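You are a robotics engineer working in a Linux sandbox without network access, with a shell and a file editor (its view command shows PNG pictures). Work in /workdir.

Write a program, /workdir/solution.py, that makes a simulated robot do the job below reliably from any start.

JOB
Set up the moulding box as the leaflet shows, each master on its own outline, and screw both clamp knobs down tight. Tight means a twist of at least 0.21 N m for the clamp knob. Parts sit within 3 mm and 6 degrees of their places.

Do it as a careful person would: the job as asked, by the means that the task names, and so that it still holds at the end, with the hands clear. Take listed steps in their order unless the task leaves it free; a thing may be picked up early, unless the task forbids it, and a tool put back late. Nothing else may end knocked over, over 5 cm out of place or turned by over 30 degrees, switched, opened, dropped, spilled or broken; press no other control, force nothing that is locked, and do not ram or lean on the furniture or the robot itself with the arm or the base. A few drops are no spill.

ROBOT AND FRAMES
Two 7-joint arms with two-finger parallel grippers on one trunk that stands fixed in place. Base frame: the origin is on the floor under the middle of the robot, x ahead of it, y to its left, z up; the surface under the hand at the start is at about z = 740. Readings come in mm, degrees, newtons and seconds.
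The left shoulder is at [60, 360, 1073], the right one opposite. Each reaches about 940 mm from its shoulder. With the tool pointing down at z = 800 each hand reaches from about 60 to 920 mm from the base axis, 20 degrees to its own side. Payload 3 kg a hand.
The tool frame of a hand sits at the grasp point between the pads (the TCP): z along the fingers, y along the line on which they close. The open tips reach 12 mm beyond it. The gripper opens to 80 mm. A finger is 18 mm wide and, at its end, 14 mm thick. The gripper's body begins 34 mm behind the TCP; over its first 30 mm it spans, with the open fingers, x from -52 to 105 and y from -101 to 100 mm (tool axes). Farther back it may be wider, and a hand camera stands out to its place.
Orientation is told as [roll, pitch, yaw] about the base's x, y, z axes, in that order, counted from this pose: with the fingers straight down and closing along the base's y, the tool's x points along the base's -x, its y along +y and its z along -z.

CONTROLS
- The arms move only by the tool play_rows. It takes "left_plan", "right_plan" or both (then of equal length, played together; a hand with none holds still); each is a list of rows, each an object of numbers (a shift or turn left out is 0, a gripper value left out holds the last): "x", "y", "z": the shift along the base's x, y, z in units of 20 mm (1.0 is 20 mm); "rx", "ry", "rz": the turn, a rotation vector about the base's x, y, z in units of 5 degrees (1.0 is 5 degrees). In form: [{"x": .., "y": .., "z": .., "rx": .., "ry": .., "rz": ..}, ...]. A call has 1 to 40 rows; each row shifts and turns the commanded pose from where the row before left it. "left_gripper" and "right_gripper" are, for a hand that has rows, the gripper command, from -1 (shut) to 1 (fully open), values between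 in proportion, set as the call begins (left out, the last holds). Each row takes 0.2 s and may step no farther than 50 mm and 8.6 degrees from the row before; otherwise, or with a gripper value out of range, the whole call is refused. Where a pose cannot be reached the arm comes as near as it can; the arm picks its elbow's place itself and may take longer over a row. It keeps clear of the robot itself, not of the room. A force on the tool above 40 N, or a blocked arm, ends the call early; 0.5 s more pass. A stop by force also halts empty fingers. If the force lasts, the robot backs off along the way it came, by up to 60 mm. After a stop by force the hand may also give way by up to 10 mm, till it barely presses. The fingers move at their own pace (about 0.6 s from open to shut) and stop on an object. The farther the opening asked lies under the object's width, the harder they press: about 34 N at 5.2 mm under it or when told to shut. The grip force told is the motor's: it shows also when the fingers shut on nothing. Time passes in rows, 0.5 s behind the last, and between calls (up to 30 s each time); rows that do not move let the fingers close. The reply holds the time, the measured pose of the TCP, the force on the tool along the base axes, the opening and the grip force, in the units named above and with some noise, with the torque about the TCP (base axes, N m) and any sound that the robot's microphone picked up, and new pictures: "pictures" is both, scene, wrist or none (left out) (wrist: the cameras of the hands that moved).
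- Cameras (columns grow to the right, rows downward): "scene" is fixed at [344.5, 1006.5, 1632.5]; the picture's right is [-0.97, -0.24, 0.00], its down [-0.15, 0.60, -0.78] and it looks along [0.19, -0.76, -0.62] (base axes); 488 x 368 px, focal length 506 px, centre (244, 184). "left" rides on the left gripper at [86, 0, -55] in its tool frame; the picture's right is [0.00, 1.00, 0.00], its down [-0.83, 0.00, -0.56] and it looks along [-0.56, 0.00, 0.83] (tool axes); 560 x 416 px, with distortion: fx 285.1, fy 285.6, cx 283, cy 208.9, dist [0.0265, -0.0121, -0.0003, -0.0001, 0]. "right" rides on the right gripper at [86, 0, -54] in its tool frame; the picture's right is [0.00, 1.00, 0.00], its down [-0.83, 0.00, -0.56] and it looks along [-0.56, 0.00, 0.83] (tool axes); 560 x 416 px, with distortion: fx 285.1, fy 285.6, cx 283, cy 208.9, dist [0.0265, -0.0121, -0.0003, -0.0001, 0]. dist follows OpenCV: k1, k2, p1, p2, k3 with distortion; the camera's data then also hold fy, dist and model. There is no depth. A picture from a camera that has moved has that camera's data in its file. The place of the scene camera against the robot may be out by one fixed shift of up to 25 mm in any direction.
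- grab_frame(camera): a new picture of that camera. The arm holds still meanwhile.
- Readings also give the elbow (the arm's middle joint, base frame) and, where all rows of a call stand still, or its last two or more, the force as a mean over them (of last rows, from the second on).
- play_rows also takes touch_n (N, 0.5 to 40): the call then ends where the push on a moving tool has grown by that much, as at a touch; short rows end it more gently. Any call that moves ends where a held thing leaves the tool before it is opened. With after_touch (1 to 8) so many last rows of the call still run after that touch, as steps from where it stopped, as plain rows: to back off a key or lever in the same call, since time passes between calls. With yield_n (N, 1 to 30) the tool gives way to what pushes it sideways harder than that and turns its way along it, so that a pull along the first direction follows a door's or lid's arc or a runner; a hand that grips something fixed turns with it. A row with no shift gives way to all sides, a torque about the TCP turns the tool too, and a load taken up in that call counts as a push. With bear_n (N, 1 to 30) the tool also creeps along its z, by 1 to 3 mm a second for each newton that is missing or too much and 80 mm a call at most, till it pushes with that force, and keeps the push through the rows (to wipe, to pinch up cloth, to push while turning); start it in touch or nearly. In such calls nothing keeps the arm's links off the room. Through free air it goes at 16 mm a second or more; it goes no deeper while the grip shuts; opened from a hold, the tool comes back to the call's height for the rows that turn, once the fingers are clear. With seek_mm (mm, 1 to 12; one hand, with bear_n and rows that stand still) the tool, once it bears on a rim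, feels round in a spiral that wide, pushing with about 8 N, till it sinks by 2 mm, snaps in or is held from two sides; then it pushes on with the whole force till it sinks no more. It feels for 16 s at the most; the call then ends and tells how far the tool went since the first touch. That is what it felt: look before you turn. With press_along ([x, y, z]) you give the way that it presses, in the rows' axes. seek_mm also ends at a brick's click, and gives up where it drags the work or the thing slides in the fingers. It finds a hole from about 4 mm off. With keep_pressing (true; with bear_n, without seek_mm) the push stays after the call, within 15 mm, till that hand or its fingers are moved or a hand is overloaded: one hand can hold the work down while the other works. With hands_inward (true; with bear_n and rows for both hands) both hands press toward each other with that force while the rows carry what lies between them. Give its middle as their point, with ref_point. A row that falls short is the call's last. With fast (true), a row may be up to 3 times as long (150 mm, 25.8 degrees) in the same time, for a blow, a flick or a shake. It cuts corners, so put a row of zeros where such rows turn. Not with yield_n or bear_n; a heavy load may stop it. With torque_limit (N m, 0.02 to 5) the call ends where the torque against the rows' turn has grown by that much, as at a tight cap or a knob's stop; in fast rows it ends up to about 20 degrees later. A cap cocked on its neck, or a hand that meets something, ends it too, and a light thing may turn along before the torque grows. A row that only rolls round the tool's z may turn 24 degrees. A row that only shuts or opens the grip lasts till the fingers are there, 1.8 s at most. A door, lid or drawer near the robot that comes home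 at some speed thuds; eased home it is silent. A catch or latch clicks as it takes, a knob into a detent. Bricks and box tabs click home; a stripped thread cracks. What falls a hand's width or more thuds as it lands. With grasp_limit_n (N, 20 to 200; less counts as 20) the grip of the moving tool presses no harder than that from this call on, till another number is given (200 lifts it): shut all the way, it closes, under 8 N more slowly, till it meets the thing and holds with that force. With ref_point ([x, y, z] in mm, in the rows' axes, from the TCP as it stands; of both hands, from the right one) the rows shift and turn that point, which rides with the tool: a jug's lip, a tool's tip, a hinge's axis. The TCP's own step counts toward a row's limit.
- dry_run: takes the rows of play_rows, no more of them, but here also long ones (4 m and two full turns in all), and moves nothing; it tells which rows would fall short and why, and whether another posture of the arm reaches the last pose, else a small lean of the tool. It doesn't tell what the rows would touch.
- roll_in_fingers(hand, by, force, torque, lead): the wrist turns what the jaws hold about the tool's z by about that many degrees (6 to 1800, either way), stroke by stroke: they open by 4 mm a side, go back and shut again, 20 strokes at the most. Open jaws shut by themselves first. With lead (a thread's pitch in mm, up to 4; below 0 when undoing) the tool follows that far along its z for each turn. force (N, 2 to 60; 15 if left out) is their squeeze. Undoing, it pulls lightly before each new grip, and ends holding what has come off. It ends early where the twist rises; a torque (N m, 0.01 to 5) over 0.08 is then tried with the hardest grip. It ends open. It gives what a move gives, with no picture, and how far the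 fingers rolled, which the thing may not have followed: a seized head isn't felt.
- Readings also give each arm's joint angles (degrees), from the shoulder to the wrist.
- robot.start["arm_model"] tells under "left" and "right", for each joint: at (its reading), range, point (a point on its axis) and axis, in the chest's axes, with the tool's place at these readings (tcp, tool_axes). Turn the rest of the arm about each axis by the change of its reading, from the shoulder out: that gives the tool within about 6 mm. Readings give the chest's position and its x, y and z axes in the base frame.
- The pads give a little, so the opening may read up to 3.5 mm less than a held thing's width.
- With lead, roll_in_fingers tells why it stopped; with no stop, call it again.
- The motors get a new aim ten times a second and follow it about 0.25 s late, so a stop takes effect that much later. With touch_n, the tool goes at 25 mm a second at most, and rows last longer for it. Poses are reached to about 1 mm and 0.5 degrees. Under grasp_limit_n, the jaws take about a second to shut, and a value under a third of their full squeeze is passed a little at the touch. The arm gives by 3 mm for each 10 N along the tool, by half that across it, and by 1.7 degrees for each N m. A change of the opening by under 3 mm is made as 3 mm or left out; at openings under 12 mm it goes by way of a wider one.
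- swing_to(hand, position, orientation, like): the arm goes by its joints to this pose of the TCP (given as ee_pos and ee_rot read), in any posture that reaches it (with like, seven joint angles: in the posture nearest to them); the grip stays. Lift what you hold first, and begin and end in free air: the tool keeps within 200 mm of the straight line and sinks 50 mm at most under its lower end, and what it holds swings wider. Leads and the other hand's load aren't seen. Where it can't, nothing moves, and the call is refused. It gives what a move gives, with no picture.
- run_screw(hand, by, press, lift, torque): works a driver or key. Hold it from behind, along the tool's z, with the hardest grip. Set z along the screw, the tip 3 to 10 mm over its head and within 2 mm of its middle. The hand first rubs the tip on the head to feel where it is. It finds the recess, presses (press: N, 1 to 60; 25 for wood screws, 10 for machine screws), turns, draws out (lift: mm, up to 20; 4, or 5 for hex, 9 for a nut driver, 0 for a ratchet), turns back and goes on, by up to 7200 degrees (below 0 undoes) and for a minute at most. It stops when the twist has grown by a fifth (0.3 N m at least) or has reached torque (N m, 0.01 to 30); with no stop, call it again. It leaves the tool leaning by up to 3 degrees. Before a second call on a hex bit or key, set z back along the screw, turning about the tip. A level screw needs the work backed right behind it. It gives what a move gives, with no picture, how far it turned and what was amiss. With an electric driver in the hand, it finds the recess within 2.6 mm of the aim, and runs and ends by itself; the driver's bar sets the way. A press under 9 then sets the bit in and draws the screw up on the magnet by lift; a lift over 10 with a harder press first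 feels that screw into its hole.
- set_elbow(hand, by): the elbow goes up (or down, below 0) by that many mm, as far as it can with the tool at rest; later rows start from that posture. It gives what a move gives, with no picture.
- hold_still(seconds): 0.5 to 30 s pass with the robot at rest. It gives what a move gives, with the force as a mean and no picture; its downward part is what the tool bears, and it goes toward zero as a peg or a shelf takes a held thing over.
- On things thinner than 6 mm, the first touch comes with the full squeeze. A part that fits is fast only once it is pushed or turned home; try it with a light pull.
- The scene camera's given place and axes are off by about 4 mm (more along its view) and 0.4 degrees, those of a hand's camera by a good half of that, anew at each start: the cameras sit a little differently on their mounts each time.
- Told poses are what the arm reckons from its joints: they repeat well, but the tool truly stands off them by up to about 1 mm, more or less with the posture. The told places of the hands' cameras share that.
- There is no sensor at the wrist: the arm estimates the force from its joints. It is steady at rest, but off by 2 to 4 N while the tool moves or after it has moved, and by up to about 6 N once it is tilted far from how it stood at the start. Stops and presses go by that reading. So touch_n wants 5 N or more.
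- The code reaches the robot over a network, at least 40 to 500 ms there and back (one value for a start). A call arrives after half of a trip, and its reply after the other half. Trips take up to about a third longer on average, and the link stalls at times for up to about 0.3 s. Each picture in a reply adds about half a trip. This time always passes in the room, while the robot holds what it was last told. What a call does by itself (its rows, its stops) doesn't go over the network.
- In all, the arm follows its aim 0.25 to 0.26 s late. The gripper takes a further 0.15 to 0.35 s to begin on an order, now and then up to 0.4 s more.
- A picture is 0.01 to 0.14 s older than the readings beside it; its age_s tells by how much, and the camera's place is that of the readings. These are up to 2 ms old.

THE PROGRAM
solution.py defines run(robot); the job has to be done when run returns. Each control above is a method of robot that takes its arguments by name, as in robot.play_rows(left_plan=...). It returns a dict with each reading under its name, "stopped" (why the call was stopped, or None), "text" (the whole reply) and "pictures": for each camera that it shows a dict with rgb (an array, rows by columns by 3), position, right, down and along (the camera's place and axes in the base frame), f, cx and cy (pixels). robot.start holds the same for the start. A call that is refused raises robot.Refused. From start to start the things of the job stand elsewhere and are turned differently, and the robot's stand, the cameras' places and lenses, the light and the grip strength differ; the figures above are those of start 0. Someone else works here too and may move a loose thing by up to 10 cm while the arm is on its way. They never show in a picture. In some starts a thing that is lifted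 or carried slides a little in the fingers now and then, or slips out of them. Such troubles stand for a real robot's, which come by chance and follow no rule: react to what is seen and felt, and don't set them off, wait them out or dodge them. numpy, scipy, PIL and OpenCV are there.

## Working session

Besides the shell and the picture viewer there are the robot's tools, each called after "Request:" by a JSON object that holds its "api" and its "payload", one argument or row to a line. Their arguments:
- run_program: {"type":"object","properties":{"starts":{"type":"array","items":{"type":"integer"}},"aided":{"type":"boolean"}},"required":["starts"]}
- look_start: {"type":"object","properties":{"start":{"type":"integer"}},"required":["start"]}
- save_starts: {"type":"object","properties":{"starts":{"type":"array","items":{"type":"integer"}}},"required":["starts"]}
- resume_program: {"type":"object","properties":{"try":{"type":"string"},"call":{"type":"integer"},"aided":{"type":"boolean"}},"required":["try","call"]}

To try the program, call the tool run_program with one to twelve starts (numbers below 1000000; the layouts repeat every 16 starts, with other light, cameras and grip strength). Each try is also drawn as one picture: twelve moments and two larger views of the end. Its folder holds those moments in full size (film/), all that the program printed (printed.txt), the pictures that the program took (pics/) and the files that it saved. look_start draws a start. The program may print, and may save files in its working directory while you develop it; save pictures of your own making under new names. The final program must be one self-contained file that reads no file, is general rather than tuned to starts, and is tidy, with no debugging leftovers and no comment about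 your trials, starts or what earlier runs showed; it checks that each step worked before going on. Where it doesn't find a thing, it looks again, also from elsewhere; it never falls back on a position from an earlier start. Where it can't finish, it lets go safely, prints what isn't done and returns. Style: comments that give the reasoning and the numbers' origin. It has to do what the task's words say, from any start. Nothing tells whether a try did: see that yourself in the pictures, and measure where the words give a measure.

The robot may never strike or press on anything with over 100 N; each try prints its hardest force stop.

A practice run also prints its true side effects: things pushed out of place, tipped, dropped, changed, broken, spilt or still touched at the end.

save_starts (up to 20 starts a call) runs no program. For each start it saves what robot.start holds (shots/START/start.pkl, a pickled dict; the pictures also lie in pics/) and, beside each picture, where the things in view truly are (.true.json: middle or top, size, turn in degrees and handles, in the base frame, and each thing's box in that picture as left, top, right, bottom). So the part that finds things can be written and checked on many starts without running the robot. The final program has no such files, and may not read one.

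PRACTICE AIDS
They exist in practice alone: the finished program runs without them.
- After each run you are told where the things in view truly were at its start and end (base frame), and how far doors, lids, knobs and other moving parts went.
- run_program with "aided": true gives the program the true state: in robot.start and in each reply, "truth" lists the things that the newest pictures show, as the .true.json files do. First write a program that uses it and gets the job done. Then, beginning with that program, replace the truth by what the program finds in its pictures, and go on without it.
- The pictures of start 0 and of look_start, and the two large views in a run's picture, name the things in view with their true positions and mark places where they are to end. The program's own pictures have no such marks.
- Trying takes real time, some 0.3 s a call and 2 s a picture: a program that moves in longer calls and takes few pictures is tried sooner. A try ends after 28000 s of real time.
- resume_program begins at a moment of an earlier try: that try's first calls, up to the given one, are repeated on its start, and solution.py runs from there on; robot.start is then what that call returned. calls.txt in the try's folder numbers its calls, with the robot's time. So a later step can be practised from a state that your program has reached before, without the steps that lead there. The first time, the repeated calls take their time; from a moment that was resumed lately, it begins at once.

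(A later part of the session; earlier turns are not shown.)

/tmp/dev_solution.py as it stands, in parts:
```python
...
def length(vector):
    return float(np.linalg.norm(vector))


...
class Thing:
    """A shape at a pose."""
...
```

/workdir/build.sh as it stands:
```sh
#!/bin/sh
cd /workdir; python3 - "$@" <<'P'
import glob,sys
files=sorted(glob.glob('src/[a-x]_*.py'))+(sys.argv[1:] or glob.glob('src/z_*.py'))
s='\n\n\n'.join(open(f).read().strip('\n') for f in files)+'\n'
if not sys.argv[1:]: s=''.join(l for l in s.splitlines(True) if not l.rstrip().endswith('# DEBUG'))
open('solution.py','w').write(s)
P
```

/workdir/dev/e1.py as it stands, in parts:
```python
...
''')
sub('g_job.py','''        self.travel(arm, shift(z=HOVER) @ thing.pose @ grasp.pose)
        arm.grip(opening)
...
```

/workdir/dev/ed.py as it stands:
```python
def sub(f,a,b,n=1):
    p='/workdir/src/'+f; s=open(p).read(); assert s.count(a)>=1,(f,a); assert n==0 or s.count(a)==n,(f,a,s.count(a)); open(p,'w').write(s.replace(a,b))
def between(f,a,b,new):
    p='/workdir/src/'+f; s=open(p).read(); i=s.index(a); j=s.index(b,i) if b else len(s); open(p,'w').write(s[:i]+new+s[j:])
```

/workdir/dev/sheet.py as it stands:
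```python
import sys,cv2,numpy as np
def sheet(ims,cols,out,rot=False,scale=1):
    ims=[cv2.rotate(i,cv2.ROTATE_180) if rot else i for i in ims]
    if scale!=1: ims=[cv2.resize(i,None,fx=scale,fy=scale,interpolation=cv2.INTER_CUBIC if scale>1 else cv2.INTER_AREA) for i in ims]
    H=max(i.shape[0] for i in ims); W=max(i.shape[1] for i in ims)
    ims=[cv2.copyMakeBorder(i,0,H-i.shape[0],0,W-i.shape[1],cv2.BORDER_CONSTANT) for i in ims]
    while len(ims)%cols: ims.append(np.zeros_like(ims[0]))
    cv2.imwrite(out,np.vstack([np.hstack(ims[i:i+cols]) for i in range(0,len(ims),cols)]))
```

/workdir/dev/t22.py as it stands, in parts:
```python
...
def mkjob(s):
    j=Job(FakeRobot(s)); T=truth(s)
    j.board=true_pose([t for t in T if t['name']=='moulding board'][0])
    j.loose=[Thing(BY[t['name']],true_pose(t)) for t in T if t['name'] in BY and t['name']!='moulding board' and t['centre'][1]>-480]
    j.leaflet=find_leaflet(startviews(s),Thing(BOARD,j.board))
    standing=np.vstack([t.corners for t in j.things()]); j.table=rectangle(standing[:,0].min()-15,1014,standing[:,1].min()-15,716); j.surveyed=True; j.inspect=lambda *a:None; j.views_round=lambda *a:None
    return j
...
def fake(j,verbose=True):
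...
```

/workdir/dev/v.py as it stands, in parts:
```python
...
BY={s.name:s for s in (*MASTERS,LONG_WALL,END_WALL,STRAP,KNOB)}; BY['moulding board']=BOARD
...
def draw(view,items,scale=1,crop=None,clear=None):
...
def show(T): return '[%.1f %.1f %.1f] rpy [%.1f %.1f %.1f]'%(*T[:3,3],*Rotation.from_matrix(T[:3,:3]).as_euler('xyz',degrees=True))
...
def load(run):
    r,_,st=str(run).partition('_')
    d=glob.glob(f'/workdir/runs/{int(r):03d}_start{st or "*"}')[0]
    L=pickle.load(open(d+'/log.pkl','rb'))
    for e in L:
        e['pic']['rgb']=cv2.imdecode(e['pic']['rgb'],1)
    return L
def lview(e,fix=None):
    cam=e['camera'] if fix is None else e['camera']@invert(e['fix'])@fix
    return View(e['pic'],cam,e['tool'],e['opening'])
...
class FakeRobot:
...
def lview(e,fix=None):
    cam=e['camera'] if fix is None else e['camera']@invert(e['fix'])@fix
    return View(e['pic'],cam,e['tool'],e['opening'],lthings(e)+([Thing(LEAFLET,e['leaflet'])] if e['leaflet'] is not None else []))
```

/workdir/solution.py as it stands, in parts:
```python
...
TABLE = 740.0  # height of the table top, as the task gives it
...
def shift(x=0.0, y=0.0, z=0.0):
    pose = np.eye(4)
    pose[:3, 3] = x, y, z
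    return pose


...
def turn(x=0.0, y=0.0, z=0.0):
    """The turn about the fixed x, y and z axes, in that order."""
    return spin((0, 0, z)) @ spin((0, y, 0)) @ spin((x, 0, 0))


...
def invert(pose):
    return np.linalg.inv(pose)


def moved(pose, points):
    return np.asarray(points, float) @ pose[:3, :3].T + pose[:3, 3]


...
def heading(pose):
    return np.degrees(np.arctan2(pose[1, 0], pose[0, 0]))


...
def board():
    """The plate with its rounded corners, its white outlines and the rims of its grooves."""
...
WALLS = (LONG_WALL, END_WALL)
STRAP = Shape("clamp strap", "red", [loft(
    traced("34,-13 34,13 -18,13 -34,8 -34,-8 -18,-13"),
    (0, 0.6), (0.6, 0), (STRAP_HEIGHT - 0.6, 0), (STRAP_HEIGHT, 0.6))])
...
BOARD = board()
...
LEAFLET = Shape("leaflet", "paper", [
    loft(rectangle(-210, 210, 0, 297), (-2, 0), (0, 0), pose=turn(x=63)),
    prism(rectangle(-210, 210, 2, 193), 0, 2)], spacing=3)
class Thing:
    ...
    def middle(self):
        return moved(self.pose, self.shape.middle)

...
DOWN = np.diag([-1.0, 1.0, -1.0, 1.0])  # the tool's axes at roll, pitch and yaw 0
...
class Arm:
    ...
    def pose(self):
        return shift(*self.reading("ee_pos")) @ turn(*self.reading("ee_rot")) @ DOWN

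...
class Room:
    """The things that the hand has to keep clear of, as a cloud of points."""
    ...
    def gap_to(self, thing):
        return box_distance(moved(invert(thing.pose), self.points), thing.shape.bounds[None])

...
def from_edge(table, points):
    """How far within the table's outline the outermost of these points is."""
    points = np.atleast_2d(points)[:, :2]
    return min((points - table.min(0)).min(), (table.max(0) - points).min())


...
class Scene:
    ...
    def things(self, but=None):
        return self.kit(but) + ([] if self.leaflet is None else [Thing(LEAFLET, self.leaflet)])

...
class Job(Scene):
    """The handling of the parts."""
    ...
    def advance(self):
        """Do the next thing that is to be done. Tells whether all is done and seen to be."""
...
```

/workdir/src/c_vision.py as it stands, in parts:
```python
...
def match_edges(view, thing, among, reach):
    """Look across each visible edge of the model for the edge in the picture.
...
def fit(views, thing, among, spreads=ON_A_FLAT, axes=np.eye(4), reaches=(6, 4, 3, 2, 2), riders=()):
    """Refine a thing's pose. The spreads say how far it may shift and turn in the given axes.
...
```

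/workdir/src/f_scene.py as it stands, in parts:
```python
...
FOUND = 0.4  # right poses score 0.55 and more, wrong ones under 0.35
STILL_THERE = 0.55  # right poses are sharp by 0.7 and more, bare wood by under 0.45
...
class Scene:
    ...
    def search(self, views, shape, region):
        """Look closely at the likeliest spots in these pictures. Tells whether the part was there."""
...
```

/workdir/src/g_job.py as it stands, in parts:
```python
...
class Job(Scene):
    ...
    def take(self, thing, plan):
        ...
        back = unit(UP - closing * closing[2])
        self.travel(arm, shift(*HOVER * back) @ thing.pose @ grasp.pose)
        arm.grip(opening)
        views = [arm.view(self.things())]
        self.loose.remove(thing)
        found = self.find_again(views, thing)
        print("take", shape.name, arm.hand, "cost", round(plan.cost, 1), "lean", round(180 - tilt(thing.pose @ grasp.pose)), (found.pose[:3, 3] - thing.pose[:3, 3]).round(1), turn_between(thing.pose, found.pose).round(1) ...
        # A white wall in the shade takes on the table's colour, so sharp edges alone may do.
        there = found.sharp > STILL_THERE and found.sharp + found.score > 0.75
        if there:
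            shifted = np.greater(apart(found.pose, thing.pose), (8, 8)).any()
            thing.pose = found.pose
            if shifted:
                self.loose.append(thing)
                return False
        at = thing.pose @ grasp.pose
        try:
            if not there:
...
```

```bash
cd /workdir/dev; export OMP_NUM_THREADS=1; for r in 017_start250 017_start256 017_start248; do grep -B1 -E "^take" ../runs/$r/log.txt | grep -B1 -E " 0\.(5[0-9]|6[0-2]) +0\.[0-9]+ +[0-9.]+ *\]$" | cut -c1-120; done; cat > t61.py <<'E'
from v import *
ims=[]
for a in sys.argv[2:]:
    run,i=a.split(':'); e=load(run)[int(i)]; v=lview(e)
    t=min((Thing(BY[n],p) for n,p in e['loose']),key=lambda t:length(t.middle-e['tool'][:3,3]))
    f=fit([v],t,[]); m=match_edges(v,Thing(t.shape,f.pose),[],3)
    im=draw(v,[],4,(t.middle,55)); im2=draw(v,[(t.shape,f.pose)],4,(t.middle,55)); ims+=[im,im2]
    print(a,f[1:],'step mean',(m.steps@m.sizes)/m.sizes.sum(),'mean level',v.image.mean())
sheet(ims,4,'/tmp/a.png')
E
```

```text
      [pic 18 #71 t=133]
take butterfly master right cost 26.9 lean 30 [1.7 1.5 0. ] [-0.  -0.  -0.6] [  0.56   0.56 365.77]
      [pic 10 #35 t=76]
take butterfly master right cost 5.7 lean 0 [0.2 0.2 0. ] [ 0.   0.  -1.2] [  0.61   0.54 373.56]
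      [pic 38 #165 t=325]
take clamp strap left cost 5.4 lean 0 [64.   0.4  0. ] [  0.   -0.  177.4] [  0.62   0.61 387.1 ]
```

```bash
cd /workdir/dev; export OMP_NUM_THREADS=1; python3 t61.py x 21_297:21 17_250:18 17_256:10 22_309:10
```

```text
21_297:21 (np.float64(0.5425713202704548), np.float64(0.5406244906141637), np.float64(370.5122487490614)) step mean 0.7368981817280361 mean level 99.73806
17_250:18 (np.float64(0.5597447986838566), np.float64(0.5597447986838567), np.float64(364.13385530214396)) step mean 0.768207179513969 mean level 102.05966
17_256:10 (np.float64(0.6079445779466529), np.float64(0.5415663014674985), np.float64(371.90589061920946)) step mean 0.6839473619043275 mean level 48.792187
22_309:10 (np.float64(0.7139415276714861), np.float64(0.7138725028653761), np.float64(346.5184891696143)) step mean 0.8339450426534356 mean level 100.41273
```

View /tmp/a.png

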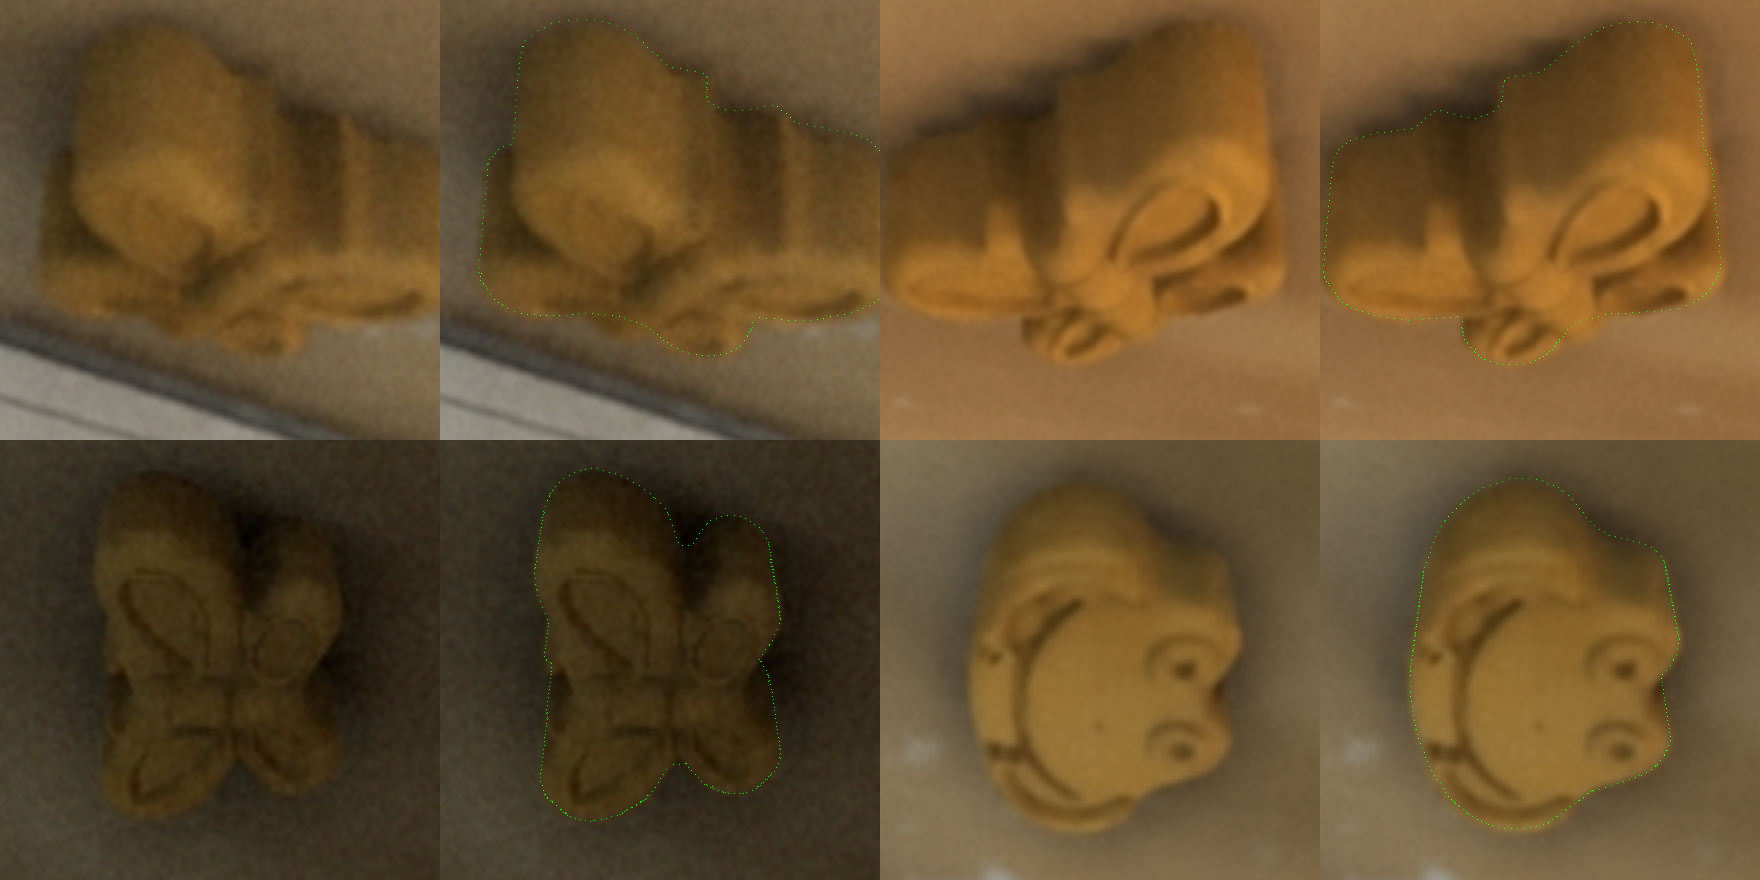

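```bash
cd /workdir/dev; export OMP_NUM_THREADS=1; cat > t62.py <<'E'
import re,glob,sys,os,pickle,cv2
import numpy as np
rows=[]
for d in sorted(glob.glob('/workdir/runs/0*')):
    run=d.split('/')[-1]
    if not re.match(sys.argv[1],run) or not os.path.exists(d+'/log.txt'): continue
    L=pickle.load(open(d+'/log.pkl','rb')); lv={h:np.mean([cv2.imdecode(e['pic']['rgb'],1).mean() for e in L[:10] if e['hand']==h]) for h in('left','right')}
    T=open(d+'/log.txt').read().splitlines()
    def vals(p,k=0):
        out=[]
        for l in T:
            if re.match(p,l):
                m=re.findall(r'\[([^\]]*)\]',l); v=m[-1].split(); out.append(float(v[k]))
        return out or [np.nan]
    tk=[v for v in vals('take') if v>.35]
    rows.append((min(lv.values()),run,lv['left'],lv['right'],min(vals('  calibrate',1)[i:i+2] and max(vals('  calibrate',1)[i:i+2]) for i in (0,2)),min(vals('  found',1)),min(tk),min(vals('   board')),min(vals('   placed')),min(vals('   firm')),min(vals('  examined'))))
print('run levelL levelR calib found take board placed firm examined')
rows.sort()
for r in rows[:14]: print(r[1],'%.0f %.0f'%r[2:4],' '.join('%.2f'%v for v in r[4:]))
A=np.array([r[2:] for r in rows]); print(len(rows),'min',np.nanmin(A,0).round(2),'\n5%',np.nanpercentile(A,5,axis=0).round(2),'\nmedian',np.nanmedian(A,0).round(2),'max',np.nanmax(A,0).round(2))
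for k,name in enumerate('calib found take board placed'.split()):
    print(name,[(r[1],round(r[4+k],2)) for r in sorted(rows,key=lambda r:r[4+k])[:5]])
E
python3 t62.py '0(16|17|19|20|21|22)'
```

```text
run levelL levelR calib found take board placed firm examined
017_start256 115 53 0.64 0.72 0.61 0.62 0.69 0.45 nan
021_start296 101 89 0.72 0.68 0.62 0.73 0.79 0.57 0.82
017_start255 101 91 0.72 0.79 0.69 0.66 0.80 0.39 nan
021_start288 100 92 0.73 0.78 0.76 0.70 0.82 0.69 0.78
017_start257 94 99 0.72 0.79 0.72 0.71 0.78 0.63 nan
017_start259 107 94 0.71 0.82 0.82 0.63 0.79 0.68 0.85
022_start311 104 95 0.69 0.70 0.78 0.66 0.81 0.68 0.88
017_start251 103 95 0.76 0.75 0.82 0.75 0.82 0.70 nan
020_start280 97 106 0.69 0.75 0.73 0.70 0.80 0.64 0.68
019_start261 112 100 0.70 0.78 0.66 0.67 0.82 0.53 nan
021_start302 100 108 0.69 0.72 0.73 0.65 0.84 0.58 0.81
022_start310 100 111 0.68 0.83 0.82 0.68 0.78 0.54 nan
022_start309 100 112 0.73 0.65 0.65 0.64 0.74 0.61 nan
020_start277 112 100 0.72 0.81 0.59 0.70 0.80 0.64 0.74
72 min [93.59 53.09  0.64  0.44  0.54  0.56  0.69  0.13  0.11] 
5% [99.86 93.02  0.67  0.56  0.62  0.59  0.76  0.49  0.61] 
median [115.72 112.22   0.72   0.77   0.76   0.69   0.82   0.64   0.83] max [150.3  147.66   0.77   0.83   0.87   0.79   0.92   0.74   0.98]
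calib [('017_start256', 0.64), ('021_start297', 0.64), ('021_start301', 0.66), ('021_start292', 0.66), ('017_start258', 0.67)]
found [('019_start268', 0.44), ('016_start247', 0.47), ('021_start292', 0.49), ('016_start246', 0.54), ('019_start260', 0.57)]
take [('021_start297', 0.54), ('017_start250', 0.56), ('020_start277', 0.59), ('017_start256', 0.61), ('021_start296', 0.62)]
board [('022_start308', 0.56), ('021_start297', 0.57), ('019_start260', 0.58), ('017_start249', 0.59), ('017_start252', 0.59)]
placed [('017_start256', 0.69), ('016_start245', 0.73), ('022_start309', 0.74), ('021_start297', 0.74), ('021_start292', 0.77)]
```

```bash
cd /workdir/dev; export OMP_NUM_THREADS=1; python3 - <<'E'
from ed import *
sub('g_job.py','''        there = found.sharp > STILL_THERE and found.sharp + found.score > 0.75
''','''        there = found.score > FOUND or found.sharp > 0.7
''')
E
cat > t63.py <<'E'
# natural drops: where they happened
import re,glob,sys,os
import numpy as np
for d in sorted(glob.glob('/workdir/runs/0*')):
    run=d.split('/')[-1]
    if not os.path.exists(d+'/replies.txt'): continue
    L=open(d+'/replies.txt').read().split('\n#')
    T=open(d+'/log.txt').read() if os.path.exists(d+'/log.txt') else ''
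    names=[m.group(2) for m in re.finditer(r'(SABOTAGE[^\n]*\n)?Trouble: the ([\w ]+) slipped[^\n]*',T) if not m.group(1)]
    k=0
    for i,l in enumerate(L):
        if 'left the tool' in l:
            pos=lambda l:np.array(eval(re.search(r'ee_pos: (\[[^\]]*\])',l).group(1)))
            j=max(j for j in range(i) if "gripper': -1.0" in L[j])
            t=lambda l:float(re.search(r't: ([\d.]+)',l).group(1))
            print(run,names[k] if k<len(names) else '?','calls after grip',i-j,'dt %.1f'%(t(l)-t(L[j])),'moved',(pos(l)-pos(L[j])).round(),'z %.0f'%(pos(l)[2]-740)); k+=1
E
python3 t63.py
```

```text
010_start6 ? calls after grip 4 dt 4.7 moved [68. 62. 66.] z 81
010_start6 ? calls after grip 2 dt 1.7 moved [ 1.  2. 28.] z 41
012_start10 ? calls after grip 2 dt 1.6 moved [-0.  0. 30.] z 66
012_start10 ? calls after grip 3 dt 2.7 moved [ -1. -32.  62.] z 98
013_start101 ? calls after grip 2 dt 2.9 moved [ -0.  -0. 109.] z 146
013_start103 ? calls after grip 2 dt 2.4 moved [  0.   0. 110.] z 146
013_start111 ? calls after grip 3 dt 3.8 moved [ -2. -18.  71.] z 107
013_start96 ? calls after grip 1 dt 1.1 moved [-0.  1. 30.] z 43
013_start98 ? calls after grip 2 dt 2.7 moved [  0.  -4. 110.] z 147
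014_start208 ? calls after grip 1 dt 1.3 moved [-0. -0. 30.] z 65
014_start209 ? calls after grip 1 dt 1.4 moved [ 0. -0. 29.] z 66
014_start212 ? calls after grip 3 dt 4.7 moved [150.  11.  91.] z 105
014_start212 ? calls after grip 2 dt 2.9 moved [17. 36. 63.] z 76
014_start213 ? calls after grip 2 dt 3.9 moved [ 25. -72. 103.] z 143
014_start213 ? calls after grip 1 dt 1.7 moved [-0. -0. 31.] z 70
014_start213 ? calls after grip 1 dt 1.5 moved [ 0.  0. 30.] z 44
015_start230 ? calls after grip 2 dt 3.9 moved [112. 135. 100.] z 114
016_start240 long wall calls after grip 2 dt 2.5 moved [ -0.   0. 110.] z 145
017_start252 long wall calls after grip 1 dt 1.5 moved [-0. -0. 30.] z 66
017_start259 frog master calls after grip 1 dt 1.2 moved [ 0.  0. 29.] z 43
019_start266 end wall calls after grip 2 dt 3.5 moved [ 52. -80.  72.] z 112
019_start269 frog master calls after grip 2 dt 2.6 moved [-7. 14. 61.] z 77
019_start269 long wall calls after grip 1 dt 1.4 moved [ 1.  0. 30.] z 67
019_start269 long wall calls after grip 2 dt 2.4 moved [  0.   0. 111.] z 147
019_start270 butterfly master calls after grip 2 dt 4.4 moved [-95. 121.  89.] z 104
020_start275 long wall calls after grip 2 dt 2.6 moved [ -8. -30.  74.] z 109
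021_start297 clamp strap calls after grip 3 dt 2.9 moved [-0.  0. 34.] z 48
022_start305 heart master calls after grip 1 dt 1.3 moved [-0. -0. 30.] z 44
022_start311 end wall calls after grip 1 dt 1.4 moved [-1. -0. 30.] z 70
022_start315 long wall calls after grip 1 dt 1.4 moved [ 0.  1. 30.] z 66
```

```bash
cd /workdir; ./build.sh dev/tail.py; cd dev; sed -n 38,60p t22.py; cp ../solution.py /tmp/sol_mc.py; cat > t64.py <<'E'
# offline: plan whole jobs on shuffled layouts
from t22 import *
import io,contextlib
rng=np.random.default_rng(int(sys.argv[1]))
base={}
for rep in range(int(sys.argv[2])):
    s=int(rng.integers(16))
    if s not in base:
        with contextlib.redirect_stdout(io.StringIO()): base[s]=mkjob(s)
    j0=base[s]; j=Job(FakeRobot(s)); j.leaflet,j.table,j.surveyed=j0.leaflet,j0.table,True; j.inspect=lambda *a:None; j.views_round=lambda *a:None
    leaf=Room([Thing(LEAFLET,j.leaflet)])
    while True:
        j.board=shift(*rng.uniform(-40,40,2))@j0.board@turn(z=rng.normal(0,12)+180*rng.integers(2)+90*(rng.random()<.1))
        b=Thing(BOARD,j.board)
        if leaf.gap_to(b)>25 and from_edge(j.table,b.corners)>0 and j.board[0,3]<800: break
    j.loose=[]
    shapes=[seat.shape for seat in j.seats]; src=list(j0.loose)
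    for sh in sorted(shapes,key=lambda s:-s.radius):
        o=next((t for t in src if t.shape is sh),None)
        if o: src.remove(o)
        for k in range(2000):
            if sh in WALLS and o: p=shift(*rng.normal(0,15+k/10,2))@o.pose@turn(z=rng.normal(0,8))
            else: p=shift(rng.uniform(400,935),j.board[1,3]+rng.uniform(-420,330 if sh is STRAP else 150),TABLE)@turn(z=rng.uniform(0,360))
            t=Thing(sh,p)
            if from_edge(j.table,t.corners)>5 and min(length((a.shoulder-t.middle)[:2]) for a in j.arms)<885 and Room(j.things()).gap_to(t)>24 and moved(invert(j.leaflet),t.corners)[:,1].max()<30: break
        j.loose.append(t)
    fake(j,False); t0=time.time(); out=io.StringIO(); err=''
    with contextlib.redirect_stdout(out):
        try:
            for k in range(40):
                if j.advance(): break
            else: err='LOOP'
        except Trouble as e:
            err='FAIL %s'%e
            for t in j.lost: err+=' at %s yaw %.0f leaf %s gap %.0f'%(t.middle.round(),heading(t.pose),moved(invert(j.leaflet),t.middle).round(),Room(j.things()).gap_to(t))
    print(rep,s,show(j.board),'board-leaf %.0f'%leaf.gap_to(b),'setdowns',out.getvalue().count('SET DOWN'),'NOSCREW' if 'NO SCREW' in out.getvalue() else '',err,'cpu %.0f'%(time.time()-t0),flush=True)
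    if err: pickle.dump((s,j.board,j.leaflet,j.table,[(t.shape.name,t.pose) for t in j.loose],[(t.shape.name,t.pose) for t in j.lost],[(t.shape.name,t.pose) for t in j.seats if t.filled]),open('/tmp/mc_%s_%d.pkl'%(sys.argv[1],rep),'wb'))
E
export OMP_NUM_THREADS=1; nohup python3 t64.py 1 80 > /tmp/mc1.txt 2>&1 &
sleep 100; cat /tmp/mc1.txt
```

```text
    j=mkjob(s); print('start',s,show(j.board),'leaflet',show(j.leaflet),[m.name for m in j.missing()])
    for m in j.missing():
        j.loose.append(Thing(m,shift(*{0:(928,-202),10:(923,-336)}.get(s,(500,-400)),740)))
    fake(j); t0=time.time()
    for i in range(18):
        if not j.undone(): break
        try: j.advance()
        except Trouble as e: print('TROUBLE',e); break
    print('  cpu %.1f'%(time.time()-t0))
0 7 [695.0 20.5 740.0] rpy [0.0 0.0 71.4] board-leaf 62 setdowns 0   cpu 27
1 12 [637.2 75.0 740.0] rpy [0.0 0.0 83.3] board-leaf 140 setdowns 1   cpu 37
2 9 [709.0 209.0 740.0] rpy [0.0 0.0 96.8] board-leaf 102 setdowns 1   cpu 29
```

Request:
{"api": "run_program", "payload": {
  "starts": [316,317,318,319,320,321,322,323,324,325,329,330],
  "aided": true
}}

```text
start 316: the program ran to its end; ended at 1036 s after 296 calls; force stops 0; side effects: none; picture: runs/023_start316/film.png
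truly, at the start (base frame, mm): moulding board middle [664.0, 85.0, 782.0], turned -102.0 degrees; frog master middle [522.0, -239.0, 749.0], turned 57.0 degrees; heart master middle [505.0, 19.0, 749.0], turned 29.0 degrees; butterfly master middle [479.0, 175.0, 749.0], turned -157.0 degrees; long wall middle [626.0, 372.0, 762.0], turned -112.0 degrees; end wall middle [447.0, 388.0, 762.0], turned -98.0 degrees; clamp strap middle [475.0, 257.0, 745.0], turned 160.0 degrees; long wall middle [773.0, 386.0, 762.0], turned -116.0 degrees; end wall middle [525.0, 402.0, 762.0], turned -120.0 degrees; clamp strap middle [448.0, -134.0, 745.0], turned -103.0 degrees; clamp knob middle [818.0, -148.0, 748.0], turned 154.0 degrees; clamp knob middle [658.0, -204.0, 748.0], turned 104.0 degrees
truly, at the end (base frame, mm): moulding board middle [656.0, 82.0, 782.0], turned -106.0 degrees; frog master middle [673.0, 134.0, 768.0], turned -106.0 degrees; heart master middle [654.0, 83.0, 768.0], turned -106.0 degrees; butterfly master middle [641.0, 31.0, 768.0], turned -106.0 degrees; long wall middle [619.0, 93.0, 776.0], turned -106.0 degrees; end wall middle [632.0, -2.0, 776.0], turned -16.0 degrees; clamp strap middle [688.0, 193.0, 803.0], turned 74.0 degrees; long wall middle [694.0, 72.0, 776.0], turned -106.0 degrees; end wall middle [681.0, 167.0, 776.0], turned 164.0 degrees; clamp strap middle [625.0, -29.0, 803.0], turned -106.0 degrees; clamp knob middle [689.0, 196.0, 816.0], turned 114.0 degrees; clamp knob middle [624.0, -31.0, 816.0], turned 113.0 degrees; chubby brush middle [458.0, -590.0, 746.0], turned -87.0 degrees; chubby brush middle [506.0, -590.0, 746.0], turned -92.0 degrees; case lid middle [648.0, -560.0, 770.0], turned -90.0 degrees
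undone 0 troubles 1

start 317: the program ran to its end; ended at 955 s after 294 calls; force stops 0; side effects: none; picture: runs/023_start317/film.png
truly, at the start (base frame, mm): moulding board middle [593.0, 49.0, 782.0], turned -91.0 degrees; frog master middle [724.0, -161.0, 749.0], turned 85.0 degrees; heart master middle [416.0, 1.0, 749.0], turned 131.0 degrees; butterfly master middle [482.0, 23.0, 749.0], turned -74.0 degrees; long wall middle [720.0, 278.0, 762.0], turned -81.0 degrees; end wall middle [447.0, 340.0, 762.0], turned -91.0 degrees; clamp strap middle [452.0, 203.0, 745.0], turned -91.0 degrees; long wall middle [579.0, 364.0, 762.0], turned -78.0 degrees; end wall middle [500.0, 313.0, 762.0], turned -93.0 degrees; clamp strap middle [614.0, -203.0, 745.0], turned 65.0 degrees; clamp knob middle [441.0, -128.0, 748.0], turned 157.0 degrees; clamp knob middle [546.0, -307.0, 748.0], turned -100.0 degrees; leaflet middle [891.0, -27.0, 873.0], turned -97.0 degrees
truly, at the end (base frame, mm): moulding board middle [592.0, 48.0, 782.0], turned -91.0 degrees; frog master middle [593.0, 102.0, 768.0], turned -91.0 degrees; heart master middle [589.0, 49.0, 768.0], turned -92.0 degrees; butterfly master middle [589.0, -6.0, 768.0], turned -91.0 degrees; long wall middle [631.0, 48.0, 776.0], turned -91.0 degrees; end wall middle [591.0, -40.0, 776.0], turned -1.0 degrees; clamp strap middle [590.0, -68.0, 803.0], turned -91.0 degrees; long wall middle [553.0, 48.0, 776.0], turned -91.0 degrees; end wall middle [593.0, 136.0, 776.0], turned -1.0 degrees; clamp strap middle [593.0, 164.0, 803.0], turned 89.0 degrees; clamp knob middle [593.0, 166.0, 816.0], turned 127.0 degrees; clamp knob middle [590.0, -70.0, 816.0], turned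 -112.0 degrees; chubby brush middle [408.0, -690.0, 746.0], turned -87.0 degrees; chubby brush middle [456.0, -690.0, 746.0], turned -92.0 degrees; case lid middle [598.0, -660.0, 770.0], turned -90.0 degrees
undone 0 troubles 1

start 318: the program ran to its end; ended at 953 s after 401 calls; force stops 7, the hardest at 54 N; side effects: none; picture: runs/023_start318/film.png
truly, at the start (base frame, mm): moulding board middle [606.0, 114.0, 782.0], turned -89.0 degrees; frog master middle [413.0, -130.0, 749.0], turned 37.0 degrees; heart master middle [676.0, -264.0, 749.0], turned 15.0 degrees; butterfly master middle [793.0, -178.0, 749.0], turned -103.0 degrees; long wall middle [622.0, 409.0, 762.0], turned -89.0 degrees; end wall middle [522.0, 407.0, 762.0], turned -83.0 degrees; clamp strap middle [789.0, 75.0, 745.0], turned -100.0 degrees; long wall middle [756.0, 402.0, 762.0], turned -83.0 degrees; end wall middle [575.0, 404.0, 762.0], turned -82.0 degrees; clamp strap middle [459.0, 328.0, 745.0], turned 176.0 degrees; clamp knob middle [572.0, -121.0, 748.0], turned -173.0 degrees; leaflet middle [948.0, 77.0, 873.0], turned -94.0 degrees
truly, at the end (base frame, mm): moulding board middle [593.0, 114.0, 782.0], turned -90.0 degrees; frog master middle [594.0, 167.0, 768.0], turned -90.0 degrees; heart master middle [590.0, 114.0, 768.0], turned -90.0 degrees; butterfly master middle [592.0, 60.0, 768.0], turned -90.0 degrees; long wall middle [762.0, 249.0, 762.0], turned -90.0 degrees; end wall middle [522.0, 407.0, 762.0], turned -83.0 degrees; clamp strap middle [789.0, 75.0, 745.0], turned -100.0 degrees; long wall middle [554.0, 118.0, 779.0], turned -90.0 degrees; end wall middle [575.0, 404.0, 762.0], turned -82.0 degrees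; clamp strap middle [459.0, 328.0, 745.0], turned 176.0 degrees; clamp knob middle [572.0, -121.0, 748.0], turned -173.0 degrees; clamp knob middle [525.0, -261.0, 748.0], turned 46.0 degrees; chubby brush middle [458.0, -590.0, 746.0], turned -87.0 degrees; chubby brush middle [506.0, -590.0, 746.0], turned -92.0 degrees; case lid middle [648.0, -560.0, 770.0], turned -90.0 degrees
undone 8 troubles 10

start 319: the program ran to its end; ended at 1190 s after 381 calls; force stops 0; side effects: none; picture: runs/023_start319/film.png
truly, at the start (base frame, mm): moulding board middle [656.0, 122.0, 782.0], turned -8.0 degrees; frog master middle [639.0, -169.0, 749.0], turned -86.0 degrees; heart master middle [902.0, -231.0, 749.0], turned -79.0 degrees; butterfly master middle [800.0, -36.0, 749.0], turned 44.0 degrees; long wall middle [657.0, 413.0, 762.0], turned -100.0 degrees; end wall middle [547.0, 289.0, 762.0], turned -81.0 degrees; clamp strap middle [479.0, 317.0, 745.0], turned -54.0 degrees; long wall middle [725.0, 420.0, 762.0], turned -99.0 degrees; end wall middle [600.0, 315.0, 762.0], turned -99.0 degrees; clamp strap middle [746.0, -222.0, 745.0], turned -69.0 degrees; clamp knob middle [651.0, -102.0, 748.0], turned 85.0 degrees; clamp knob middle [708.0, -14.0, 748.0], turned -105.0 degrees
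truly, at the end (base frame, mm): moulding board middle [643.0, 118.0, 782.0], turned -9.0 degrees; frog master middle [590.0, 128.0, 768.0], turned -9.0 degrees; heart master middle [642.0, 116.0, 768.0], turned -9.0 degrees; butterfly master middle [697.0, 109.0, 768.0], turned -9.0 degrees; long wall middle [649.0, 157.0, 776.0], turned -9.0 degrees; end wall middle [730.0, 105.0, 776.0], turned -99.0 degrees; clamp strap middle [757.0, 101.0, 803.0], turned -8.0 degrees; long wall middle [637.0, 80.0, 776.0], turned -9.0 degrees; end wall middle [556.0, 132.0, 776.0], turned -99.0 degrees; clamp strap middle [528.0, 136.0, 803.0], turned 172.0 degrees; clamp knob middle [759.0, 101.0, 816.0], turned 148.0 degrees; clamp knob middle [526.0, 136.0, 816.0], turned -28.0 degrees; chubby brush middle [508.0, -640.0, 746.0], turned -87.0 degrees; chubby brush middle [556.0, -640.0, 746.0], turned -92.0 degrees; case lid middle [698.0, -610.0, 770.0], turned -90.0 degrees
undone 0 troubles 2

start 320: the program ran to its end; ended at 948 s after 296 calls; force stops 0; side effects: none; picture: runs/023_start320/film.png
truly, at the start (base frame, mm): moulding board middle [611.0, 3.0, 782.0], turned -99.0 degrees; frog master middle [647.0, -378.0, 749.0], turned -129.0 degrees; heart master middle [888.0, -273.0, 749.0], turned 2.0 degrees; butterfly master middle [518.0, -271.0, 749.0], turned -138.0 degrees; long wall middle [798.0, 220.0, 762.0], turned -95.0 degrees; end wall middle [655.0, 270.0, 762.0], turned -88.0 degrees; clamp strap middle [478.0, 99.0, 745.0], turned -102.0 degrees; long wall middle [724.0, 320.0, 762.0], turned -94.0 degrees; end wall middle [517.0, 281.0, 762.0], turned -110.0 degrees; clamp strap middle [717.0, -219.0, 745.0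], turned -159.0 degrees; clamp knob middle [794.0, -170.0, 748.0], turned 156.0 degrees; clamp knob middle [928.0, -202.0, 748.0], turned 2.0 degrees; chubby brush middle [508.0, -690.0, 746.0], turned -87.0 degrees; chubby brush middle [556.0, -690.0, 746.0], turned -92.0 degrees; case lid middle [698.0, -660.0, 770.0], turned -90.0 degrees
truly, at the end (base frame, mm): moulding board middle [611.0, 3.0, 782.0], turned -99.0 degrees; frog master middle [620.0, 55.0, 768.0], turned -99.0 degrees; heart master middle [607.0, 3.0, 768.0], turned -100.0 degrees; butterfly master middle [601.0, -51.0, 768.0], turned -100.0 degrees; long wall middle [649.0, -4.0, 776.0], turned -99.0 degrees; end wall middle [597.0, -85.0, 776.0], turned -9.0 degrees; clamp strap middle [629.0, 116.0, 803.0], turned 81.0 degrees; long wall middle [572.0, 8.0, 776.0], turned -99.0 degrees; end wall middle [625.0, 89.0, 776.0], turned -9.0 degrees; clamp strap middle [592.0, -113.0, 803.0], turned -99.0 degrees; clamp knob middle [592.0, -114.0, 816.0], turned 176.0 degrees; clamp knob middle [629.0, 119.0, 816.0], turned 58.0 degrees; chubby brush middle [508.0, -690.0, 746.0], turned -87.0 degrees; chubby brush middle [556.0, -690.0, 746.0], turned -92.0 degrees; paint pack middle [588.0, 730.0, 748.0], turned -85.0 degrees; case lid middle [698.0, -660.0, 770.0], turned -90.0 degrees
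undone 0 troubles 0

start 321: the program ran to its end; ended at 921 s after 263 calls; force stops 0; side effects: none; picture: runs/023_start321/film.png
truly, at the start (base frame, mm): moulding board middle [653.0, 40.0, 782.0], turned -93.0 degrees; frog master middle [669.0, -237.0, 749.0], turned -36.0 degrees; heart master middle [512.0, -212.0, 749.0], turned -4.0 degrees; butterfly master middle [830.0, -203.0, 749.0], turned 126.0 degrees; long wall middle [625.0, 382.0, 762.0], turned -76.0 degrees; end wall middle [488.0, 381.0, 762.0], turned -69.0 degrees; clamp strap middle [501.0, 128.0, 745.0], turned 110.0 degrees; long wall middle [723.0, 343.0, 762.0], turned -88.0 degrees; end wall middle [571.0, 361.0, 762.0], turned -91.0 degrees; clamp strap middle [523.0, 261.0, 745.0], turned 101.0 degrees; clamp knob middle [490.0, -40.0, 748.0], turned -152.0 degrees; clamp knob middle [508.0, -290.0, 748.0], turned -102.0 degrees; leaflet middle [895.0, 78.0, 873.0], turned -80.0 degrees
truly, at the end (base frame, mm): moulding board middle [649.0, 40.0, 782.0], turned -94.0 degrees; frog master middle [655.0, 93.0, 768.0], turned -94.0 degrees; heart master middle [647.0, 40.0, 768.0], turned -94.0 degrees; butterfly master middle [645.0, -15.0, 768.0], turned -94.0 degrees; long wall middle [689.0, 37.0, 776.0], turned -94.0 degrees; end wall middle [656.0, 128.0, 776.0], turned -4.0 degrees; clamp strap middle [657.0, 155.0, 803.0], turned 86.0 degrees; long wall middle [611.0, 42.0, 776.0], turned -94.0 degrees; end wall middle [643.0, -48.0, 776.0], turned -4.0 degrees; clamp strap middle [642.0, -75.0, 803.0], turned -94.0 degrees; clamp knob middle [657.0, 157.0, 816.0], turned 125.0 degrees; clamp knob middle [641.0, -78.0, 816.0], turned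 -175.0 degrees; chubby brush middle [458.0, -640.0, 746.0], turned -87.0 degrees; chubby brush middle [506.0, -640.0, 746.0], turned -92.0 degrees; case lid middle [648.0, -610.0, 770.0], turned -90.0 degrees; glitter pack middle [648.0, 790.0, 748.0], turned -94.0 degrees
undone 0 troubles 0

start 322: the program ran to its end; ended at 898 s after 253 calls; force stops 0; side effects: none; picture: runs/023_start322/film.png
truly, at the start (base frame, mm): moulding board middle [698.0, 80.0, 782.0], turned -90.0 degrees; frog master middle [597.0, -130.0, 749.0], turned 74.0 degrees; heart master middle [809.0, 87.0, 749.0], turned 179.0 degrees; butterfly master middle [542.0, 47.0, 749.0], turned -38.0 degrees; long wall middle [652.0, 409.0, 762.0], turned -93.0 degrees; end wall middle [479.0, 377.0, 762.0], turned -90.0 degrees; clamp strap middle [505.0, 172.0, 745.0], turned -144.0 degrees; long wall middle [708.0, 423.0, 762.0], turned -92.0 degrees; end wall middle [581.0, 282.0, 762.0], turned -110.0 degrees; clamp strap middle [549.0, -303.0, 745.0], turned -115.0 degrees; clamp knob middle [544.0, -45.0, 748.0], turned 28.0 degrees; clamp knob middle [822.0, -105.0, 748.0], turned 55.0 degrees
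truly, at the end (base frame, mm): moulding board middle [696.0, 79.0, 782.0], turned -90.0 degrees; frog master middle [698.0, 133.0, 768.0], turned -89.0 degrees; heart master middle [694.0, 80.0, 768.0], turned -90.0 degrees; butterfly master middle [695.0, 25.0, 768.0], turned -90.0 degrees; long wall middle [658.0, 80.0, 776.0], turned -90.0 degrees; end wall middle [696.0, -8.0, 776.0], turned 0.0 degrees; clamp strap middle [697.0, 195.0, 803.0], turned 90.0 degrees; long wall middle [736.0, 79.0, 776.0], turned -90.0 degrees; end wall middle [697.0, 167.0, 776.0], turned 0.0 degrees; clamp strap middle [696.0, -36.0, 803.0], turned -90.0 degrees; clamp knob middle [696.0, 197.0, 816.0], turned -52.0 degrees; clamp knob middle [696.0, -39.0, 816.0], turned -50.0 degrees; chubby brush middle [508.0, -640.0, 746.0], turned -87.0 degrees; chubby brush middle [556.0, -640.0, 746.0], turned -92.0 degrees; paint pack middle [588.0, 780.0, 748.0], turned -85.0 degrees; case lid middle [698.0, -610.0, 770.0], turned -90.0 degrees
undone 0 troubles 0

start 323: the program ran to its end; ended at 887 s after 258 calls; force stops 0; side effects: none; picture: runs/023_start323/film.png
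truly, at the start (base frame, mm): moulding board middle [635.0, 177.0, 782.0], turned -117.0 degrees; frog master middle [624.0, -75.0, 749.0], turned 31.0 degrees; heart master middle [552.0, -135.0, 749.0], turned -178.0 degrees; butterfly master middle [424.0, 262.0, 749.0], turned -147.0 degrees; long wall middle [624.0, 534.0, 762.0], turned -85.0 degrees; end wall middle [481.0, 508.0, 762.0], turned -72.0 degrees; clamp strap middle [445.0, 353.0, 745.0], turned 63.0 degrees; long wall middle [689.0, 533.0, 762.0], turned -91.0 degrees; end wall middle [576.0, 516.0, 762.0], turned -80.0 degrees; clamp strap middle [459.0, -131.0, 745.0], turned -88.0 degrees; clamp knob middle [771.0, -140.0, 748.0], turned -151.0 degrees; clamp knob middle [521.0, -69.0, 748.0], turned -81.0 degrees
truly, at the end (base frame, mm): moulding board middle [633.0, 175.0, 782.0], turned -117.0 degrees; frog master middle [659.0, 223.0, 768.0], turned -117.0 degrees; heart master middle [630.0, 177.0, 768.0], turned -118.0 degrees; butterfly master middle [606.0, 128.0, 768.0], turned -118.0 degrees; long wall middle [667.0, 157.0, 776.0], turned -117.0 degrees; end wall middle [592.0, 97.0, 776.0], turned -27.0 degrees; clamp strap middle [686.0, 277.0, 803.0], turned 63.0 degrees; long wall middle [598.0, 193.0, 776.0], turned -117.0 degrees; end wall middle [673.0, 252.0, 776.0], turned -27.0 degrees; clamp strap middle [579.0, 72.0, 803.0], turned -117.0 degrees; clamp knob middle [578.0, 70.0, 816.0], turned -137.0 degrees; clamp knob middle [687.0, 280.0, 816.0], turned -139.0 degrees; chubby brush middle [458.0, -540.0, 746.0], turned -87.0 degrees; chubby brush middle [506.0, -540.0, 746.0], turned -92.0 degrees; case lid middle [648.0, -510.0, 770.0], turned -90.0 degrees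; paint pack middle [538.0, 880.0, 748.0], turned -85.0 degrees
undone 0 troubles 0

start 324: the program ran to its end; ended at 1334 s after 320 calls; force stops 0; side effects: none; picture: runs/023_start324/film.png
truly, at the start (base frame, mm): moulding board middle [722.0, 141.0, 782.0], turned -86.0 degrees; frog master middle [627.0, -197.0, 749.0], turned 49.0 degrees; heart master middle [752.0, -157.0, 749.0], turned -128.0 degrees; butterfly master middle [793.0, -261.0, 749.0], turned 34.0 degrees; long wall middle [689.0, 432.0, 762.0], turned -91.0 degrees; end wall middle [541.0, 456.0, 762.0], turned -102.0 degrees; clamp strap middle [514.0, 84.0, 745.0], turned 145.0 degrees; long wall middle [798.0, 467.0, 762.0], turned -111.0 degrees; end wall middle [586.0, 435.0, 762.0], turned -95.0 degrees; clamp strap middle [576.0, 274.0, 745.0], turned 159.0 degrees; clamp knob middle [804.0, -92.0, 748.0], turned 8.0 degrees; clamp knob middle [541.0, -48.0, 748.0], turned 152.0 degrees
truly, at the end (base frame, mm): moulding board middle [715.0, 139.0, 782.0], turned -89.0 degrees; frog master middle [715.0, 192.0, 768.0], turned -89.0 degrees; heart master middle [712.0, 139.0, 768.0], turned -90.0 degrees; butterfly master middle [715.0, 85.0, 768.0], turned -89.0 degrees; long wall middle [676.0, 138.0, 776.0], turned -89.0 degrees; end wall middle [717.0, 51.0, 776.0], turned 1.0 degrees; clamp strap middle [717.0, 24.0, 803.0], turned -89.0 degrees; long wall middle [754.0, 140.0, 776.0], turned 91.0 degrees; end wall middle [714.0, 227.0, 776.0], turned 1.0 degrees; clamp strap middle [713.0, 254.0, 803.0], turned 92.0 degrees; clamp knob middle [717.0, 21.0, 816.0], turned 49.0 degrees; clamp knob middle [713.0, 257.0, 816.0], turned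 132.0 degrees; chubby brush middle [508.0, -590.0, 746.0], turned -87.0 degrees; chubby brush middle [556.0, -590.0, 746.0], turned -92.0 degrees; case lid middle [698.0, -560.0, 770.0], turned -90.0 degrees
undone 0 troubles 2

start 325: the program ran to its end; ended at 910 s after 268 calls; force stops 0; side effects: none; picture: runs/023_start325/film.png
truly, at the start (base frame, mm): moulding board middle [737.0, 46.0, 782.0], turned 88.0 degrees; frog master middle [566.0, -296.0, 749.0], turned 23.0 degrees; heart master middle [551.0, -210.0, 749.0], turned -34.0 degrees; butterfly master middle [848.0, -202.0, 749.0], turned 113.0 degrees; long wall middle [690.0, 428.0, 762.0], turned -78.0 degrees; end wall middle [556.0, 387.0, 762.0], turned -115.0 degrees; clamp strap middle [590.0, -124.0, 745.0], turned 46.0 degrees; long wall middle [799.0, 407.0, 762.0], turned -127.0 degrees; end wall middle [636.0, 350.0, 762.0], turned -89.0 degrees; clamp strap middle [578.0, -24.0, 745.0], turned 151.0 degrees; clamp knob middle [549.0, 75.0, 748.0], turned -165.0 degrees; clamp knob middle [650.0, -309.0, 748.0], turned -64.0 degrees
truly, at the end (base frame, mm): moulding board middle [736.0, 46.0, 782.0], turned 88.0 degrees; frog master middle [733.0, -8.0, 768.0], turned 88.0 degrees; heart master middle [739.0, 46.0, 768.0], turned 87.0 degrees; butterfly master middle [740.0, 101.0, 768.0], turned 87.0 degrees; long wall middle [775.0, 45.0, 776.0], turned -92.0 degrees; end wall middle [733.0, -42.0, 776.0], turned 178.0 degrees; clamp strap middle [742.0, 162.0, 803.0], turned 88.0 degrees; long wall middle [698.0, 48.0, 776.0], turned 88.0 degrees; end wall middle [740.0, 134.0, 776.0], turned -2.0 degrees; clamp strap middle [731.0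, -69.0, 803.0], turned -92.0 degrees; clamp knob middle [741.0, 164.0, 816.0], turned 67.0 degrees; clamp knob middle [732.0, -72.0, 816.0], turned 10.0 degrees; chubby brush middle [508.0, -640.0, 746.0], turned -87.0 degrees; chubby brush middle [556.0, -640.0, 746.0], turned -92.0 degrees; paint pack middle [588.0, 780.0, 748.0], turned -85.0 degrees; case lid middle [698.0, -610.0, 770.0], turned -90.0 degrees
undone 0 troubles 0

start 329: the program ran to its end; ended at 1008 s after 287 calls; force stops 0; side effects: none; picture: runs/023_start329/film.png
truly, at the start (base frame, mm): moulding board middle [671.0, 199.0, 782.0], turned 86.0 degrees; frog master middle [547.0, -42.0, 749.0], turned -155.0 degrees; heart master middle [796.0, 150.0, 749.0], turned -99.0 degrees; butterfly master middle [842.0, -38.0, 749.0], turned 92.0 degrees; long wall middle [677.0, 493.0, 762.0], turned -82.0 degrees; end wall middle [546.0, 501.0, 762.0], turned -115.0 degrees; clamp strap middle [513.0, 599.0, 745.0], turned -144.0 degrees; long wall middle [796.0, 415.0, 762.0], turned -89.0 degrees; end wall middle [610.0, 522.0, 762.0], turned -103.0 degrees; clamp strap middle [525.0, 372.0, 745.0], turned -165.0 degrees; clamp knob middle [533.0, -217.0, 748.0], turned 100.0 degrees; clamp knob middle [656.0, -95.0, 748.0], turned -81.0 degrees
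truly, at the end (base frame, mm): moulding board middle [664.0, 199.0, 782.0], turned 87.0 degrees; frog master middle [661.0, 146.0, 768.0], turned 86.0 degrees; heart master middle [668.0, 199.0, 768.0], turned 87.0 degrees; butterfly master middle [669.0, 254.0, 768.0], turned 86.0 degrees; long wall middle [703.0, 197.0, 776.0], turned -93.0 degrees; end wall middle [660.0, 111.0, 776.0], turned 177.0 degrees; clamp strap middle [671.0, 315.0, 803.0], turned 87.0 degrees; long wall middle [626.0, 202.0, 776.0], turned -93.0 degrees; end wall middle [669.0, 287.0, 776.0], turned 177.0 degrees; clamp strap middle [658.0, 84.0, 803.0], turned -93.0 degrees; clamp knob middle [658.0, 81.0, 816.0], turned 126.0 degrees; clamp knob middle [671.0, 317.0, 816.0], turned -115.0 degrees; chubby brush middle [508.0, -540.0, 746.0], turned -87.0 degrees; chubby brush middle [556.0, -540.0, 746.0], turned -92.0 degrees; case lid middle [698.0, -510.0, 770.0], turned -90.0 degrees; paint pack middle [588.0, 880.0, 748.0], turned -85.0 degrees
undone 0 troubles 0

start 330: the program ran to its end; ended at 1210 s after 349 calls; force stops 0; side effects: none; picture: runs/023_start330/film.png
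truly, at the start (base frame, mm): moulding board middle [792.0, -112.0, 782.0], turned 93.0 degrees; frog master middle [658.0, -323.0, 749.0], turned 10.0 degrees; heart master middle [534.0, -429.0, 749.0], turned -20.0 degrees; butterfly master middle [923.0, -336.0, 749.0], turned 144.0 degrees; long wall middle [709.0, 291.0, 762.0], turned -89.0 degrees; end wall middle [542.0, 181.0, 762.0], turned -93.0 degrees; clamp strap middle [562.0, -166.0, 745.0], turned 20.0 degrees; long wall middle [756.0, 235.0, 762.0], turned -94.0 degrees; end wall middle [633.0, 245.0, 762.0], turned -110.0 degrees; clamp strap middle [628.0, 1.0, 745.0], turned -177.0 degrees; clamp knob middle [633.0, -409.0, 748.0], turned -107.0 degrees; clamp knob middle [676.0, -241.0, 748.0], turned -175.0 degrees
truly, at the end (base frame, mm): moulding board middle [785.0, -111.0, 782.0], turned 95.0 degrees; frog master middle [788.0, -164.0, 768.0], turned 95.0 degrees; heart master middle [788.0, -111.0, 768.0], turned 95.0 degrees; butterfly master middle [782.0, -57.0, 768.0], turned 95.0 degrees; long wall middle [746.0, -114.0, 776.0], turned -85.0 degrees; end wall middle [792.0, -198.0, 776.0], turned -175.0 degrees; clamp strap middle [794.0, -226.0, 803.0], turned -85.0 degrees; long wall middle [824.0, -108.0, 776.0], turned -85.0 degrees; end wall middle [778.0, -23.0, 776.0], turned 4.0 degrees; clamp strap middle [775.0, 6.0, 803.0], turned 94.0 degrees; clamp knob middle [794.0, -228.0, 816.0], turned -48.0 degrees; clamp knob middle [775.0, 7.0, 816.0], turned -164.0 degrees; chubby brush middle [558.0, -740.0, 746.0], turned -87.0 degrees; chubby brush middle [606.0, -740.0, 746.0], turned -92.0 degrees
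truly, parts that move: pink kit box right front ear turns from 90 (shut) to 0 (open) degrees: -0 at the start, -0 to -0 on the way, -0 at the end
undone 0 troubles 2
```

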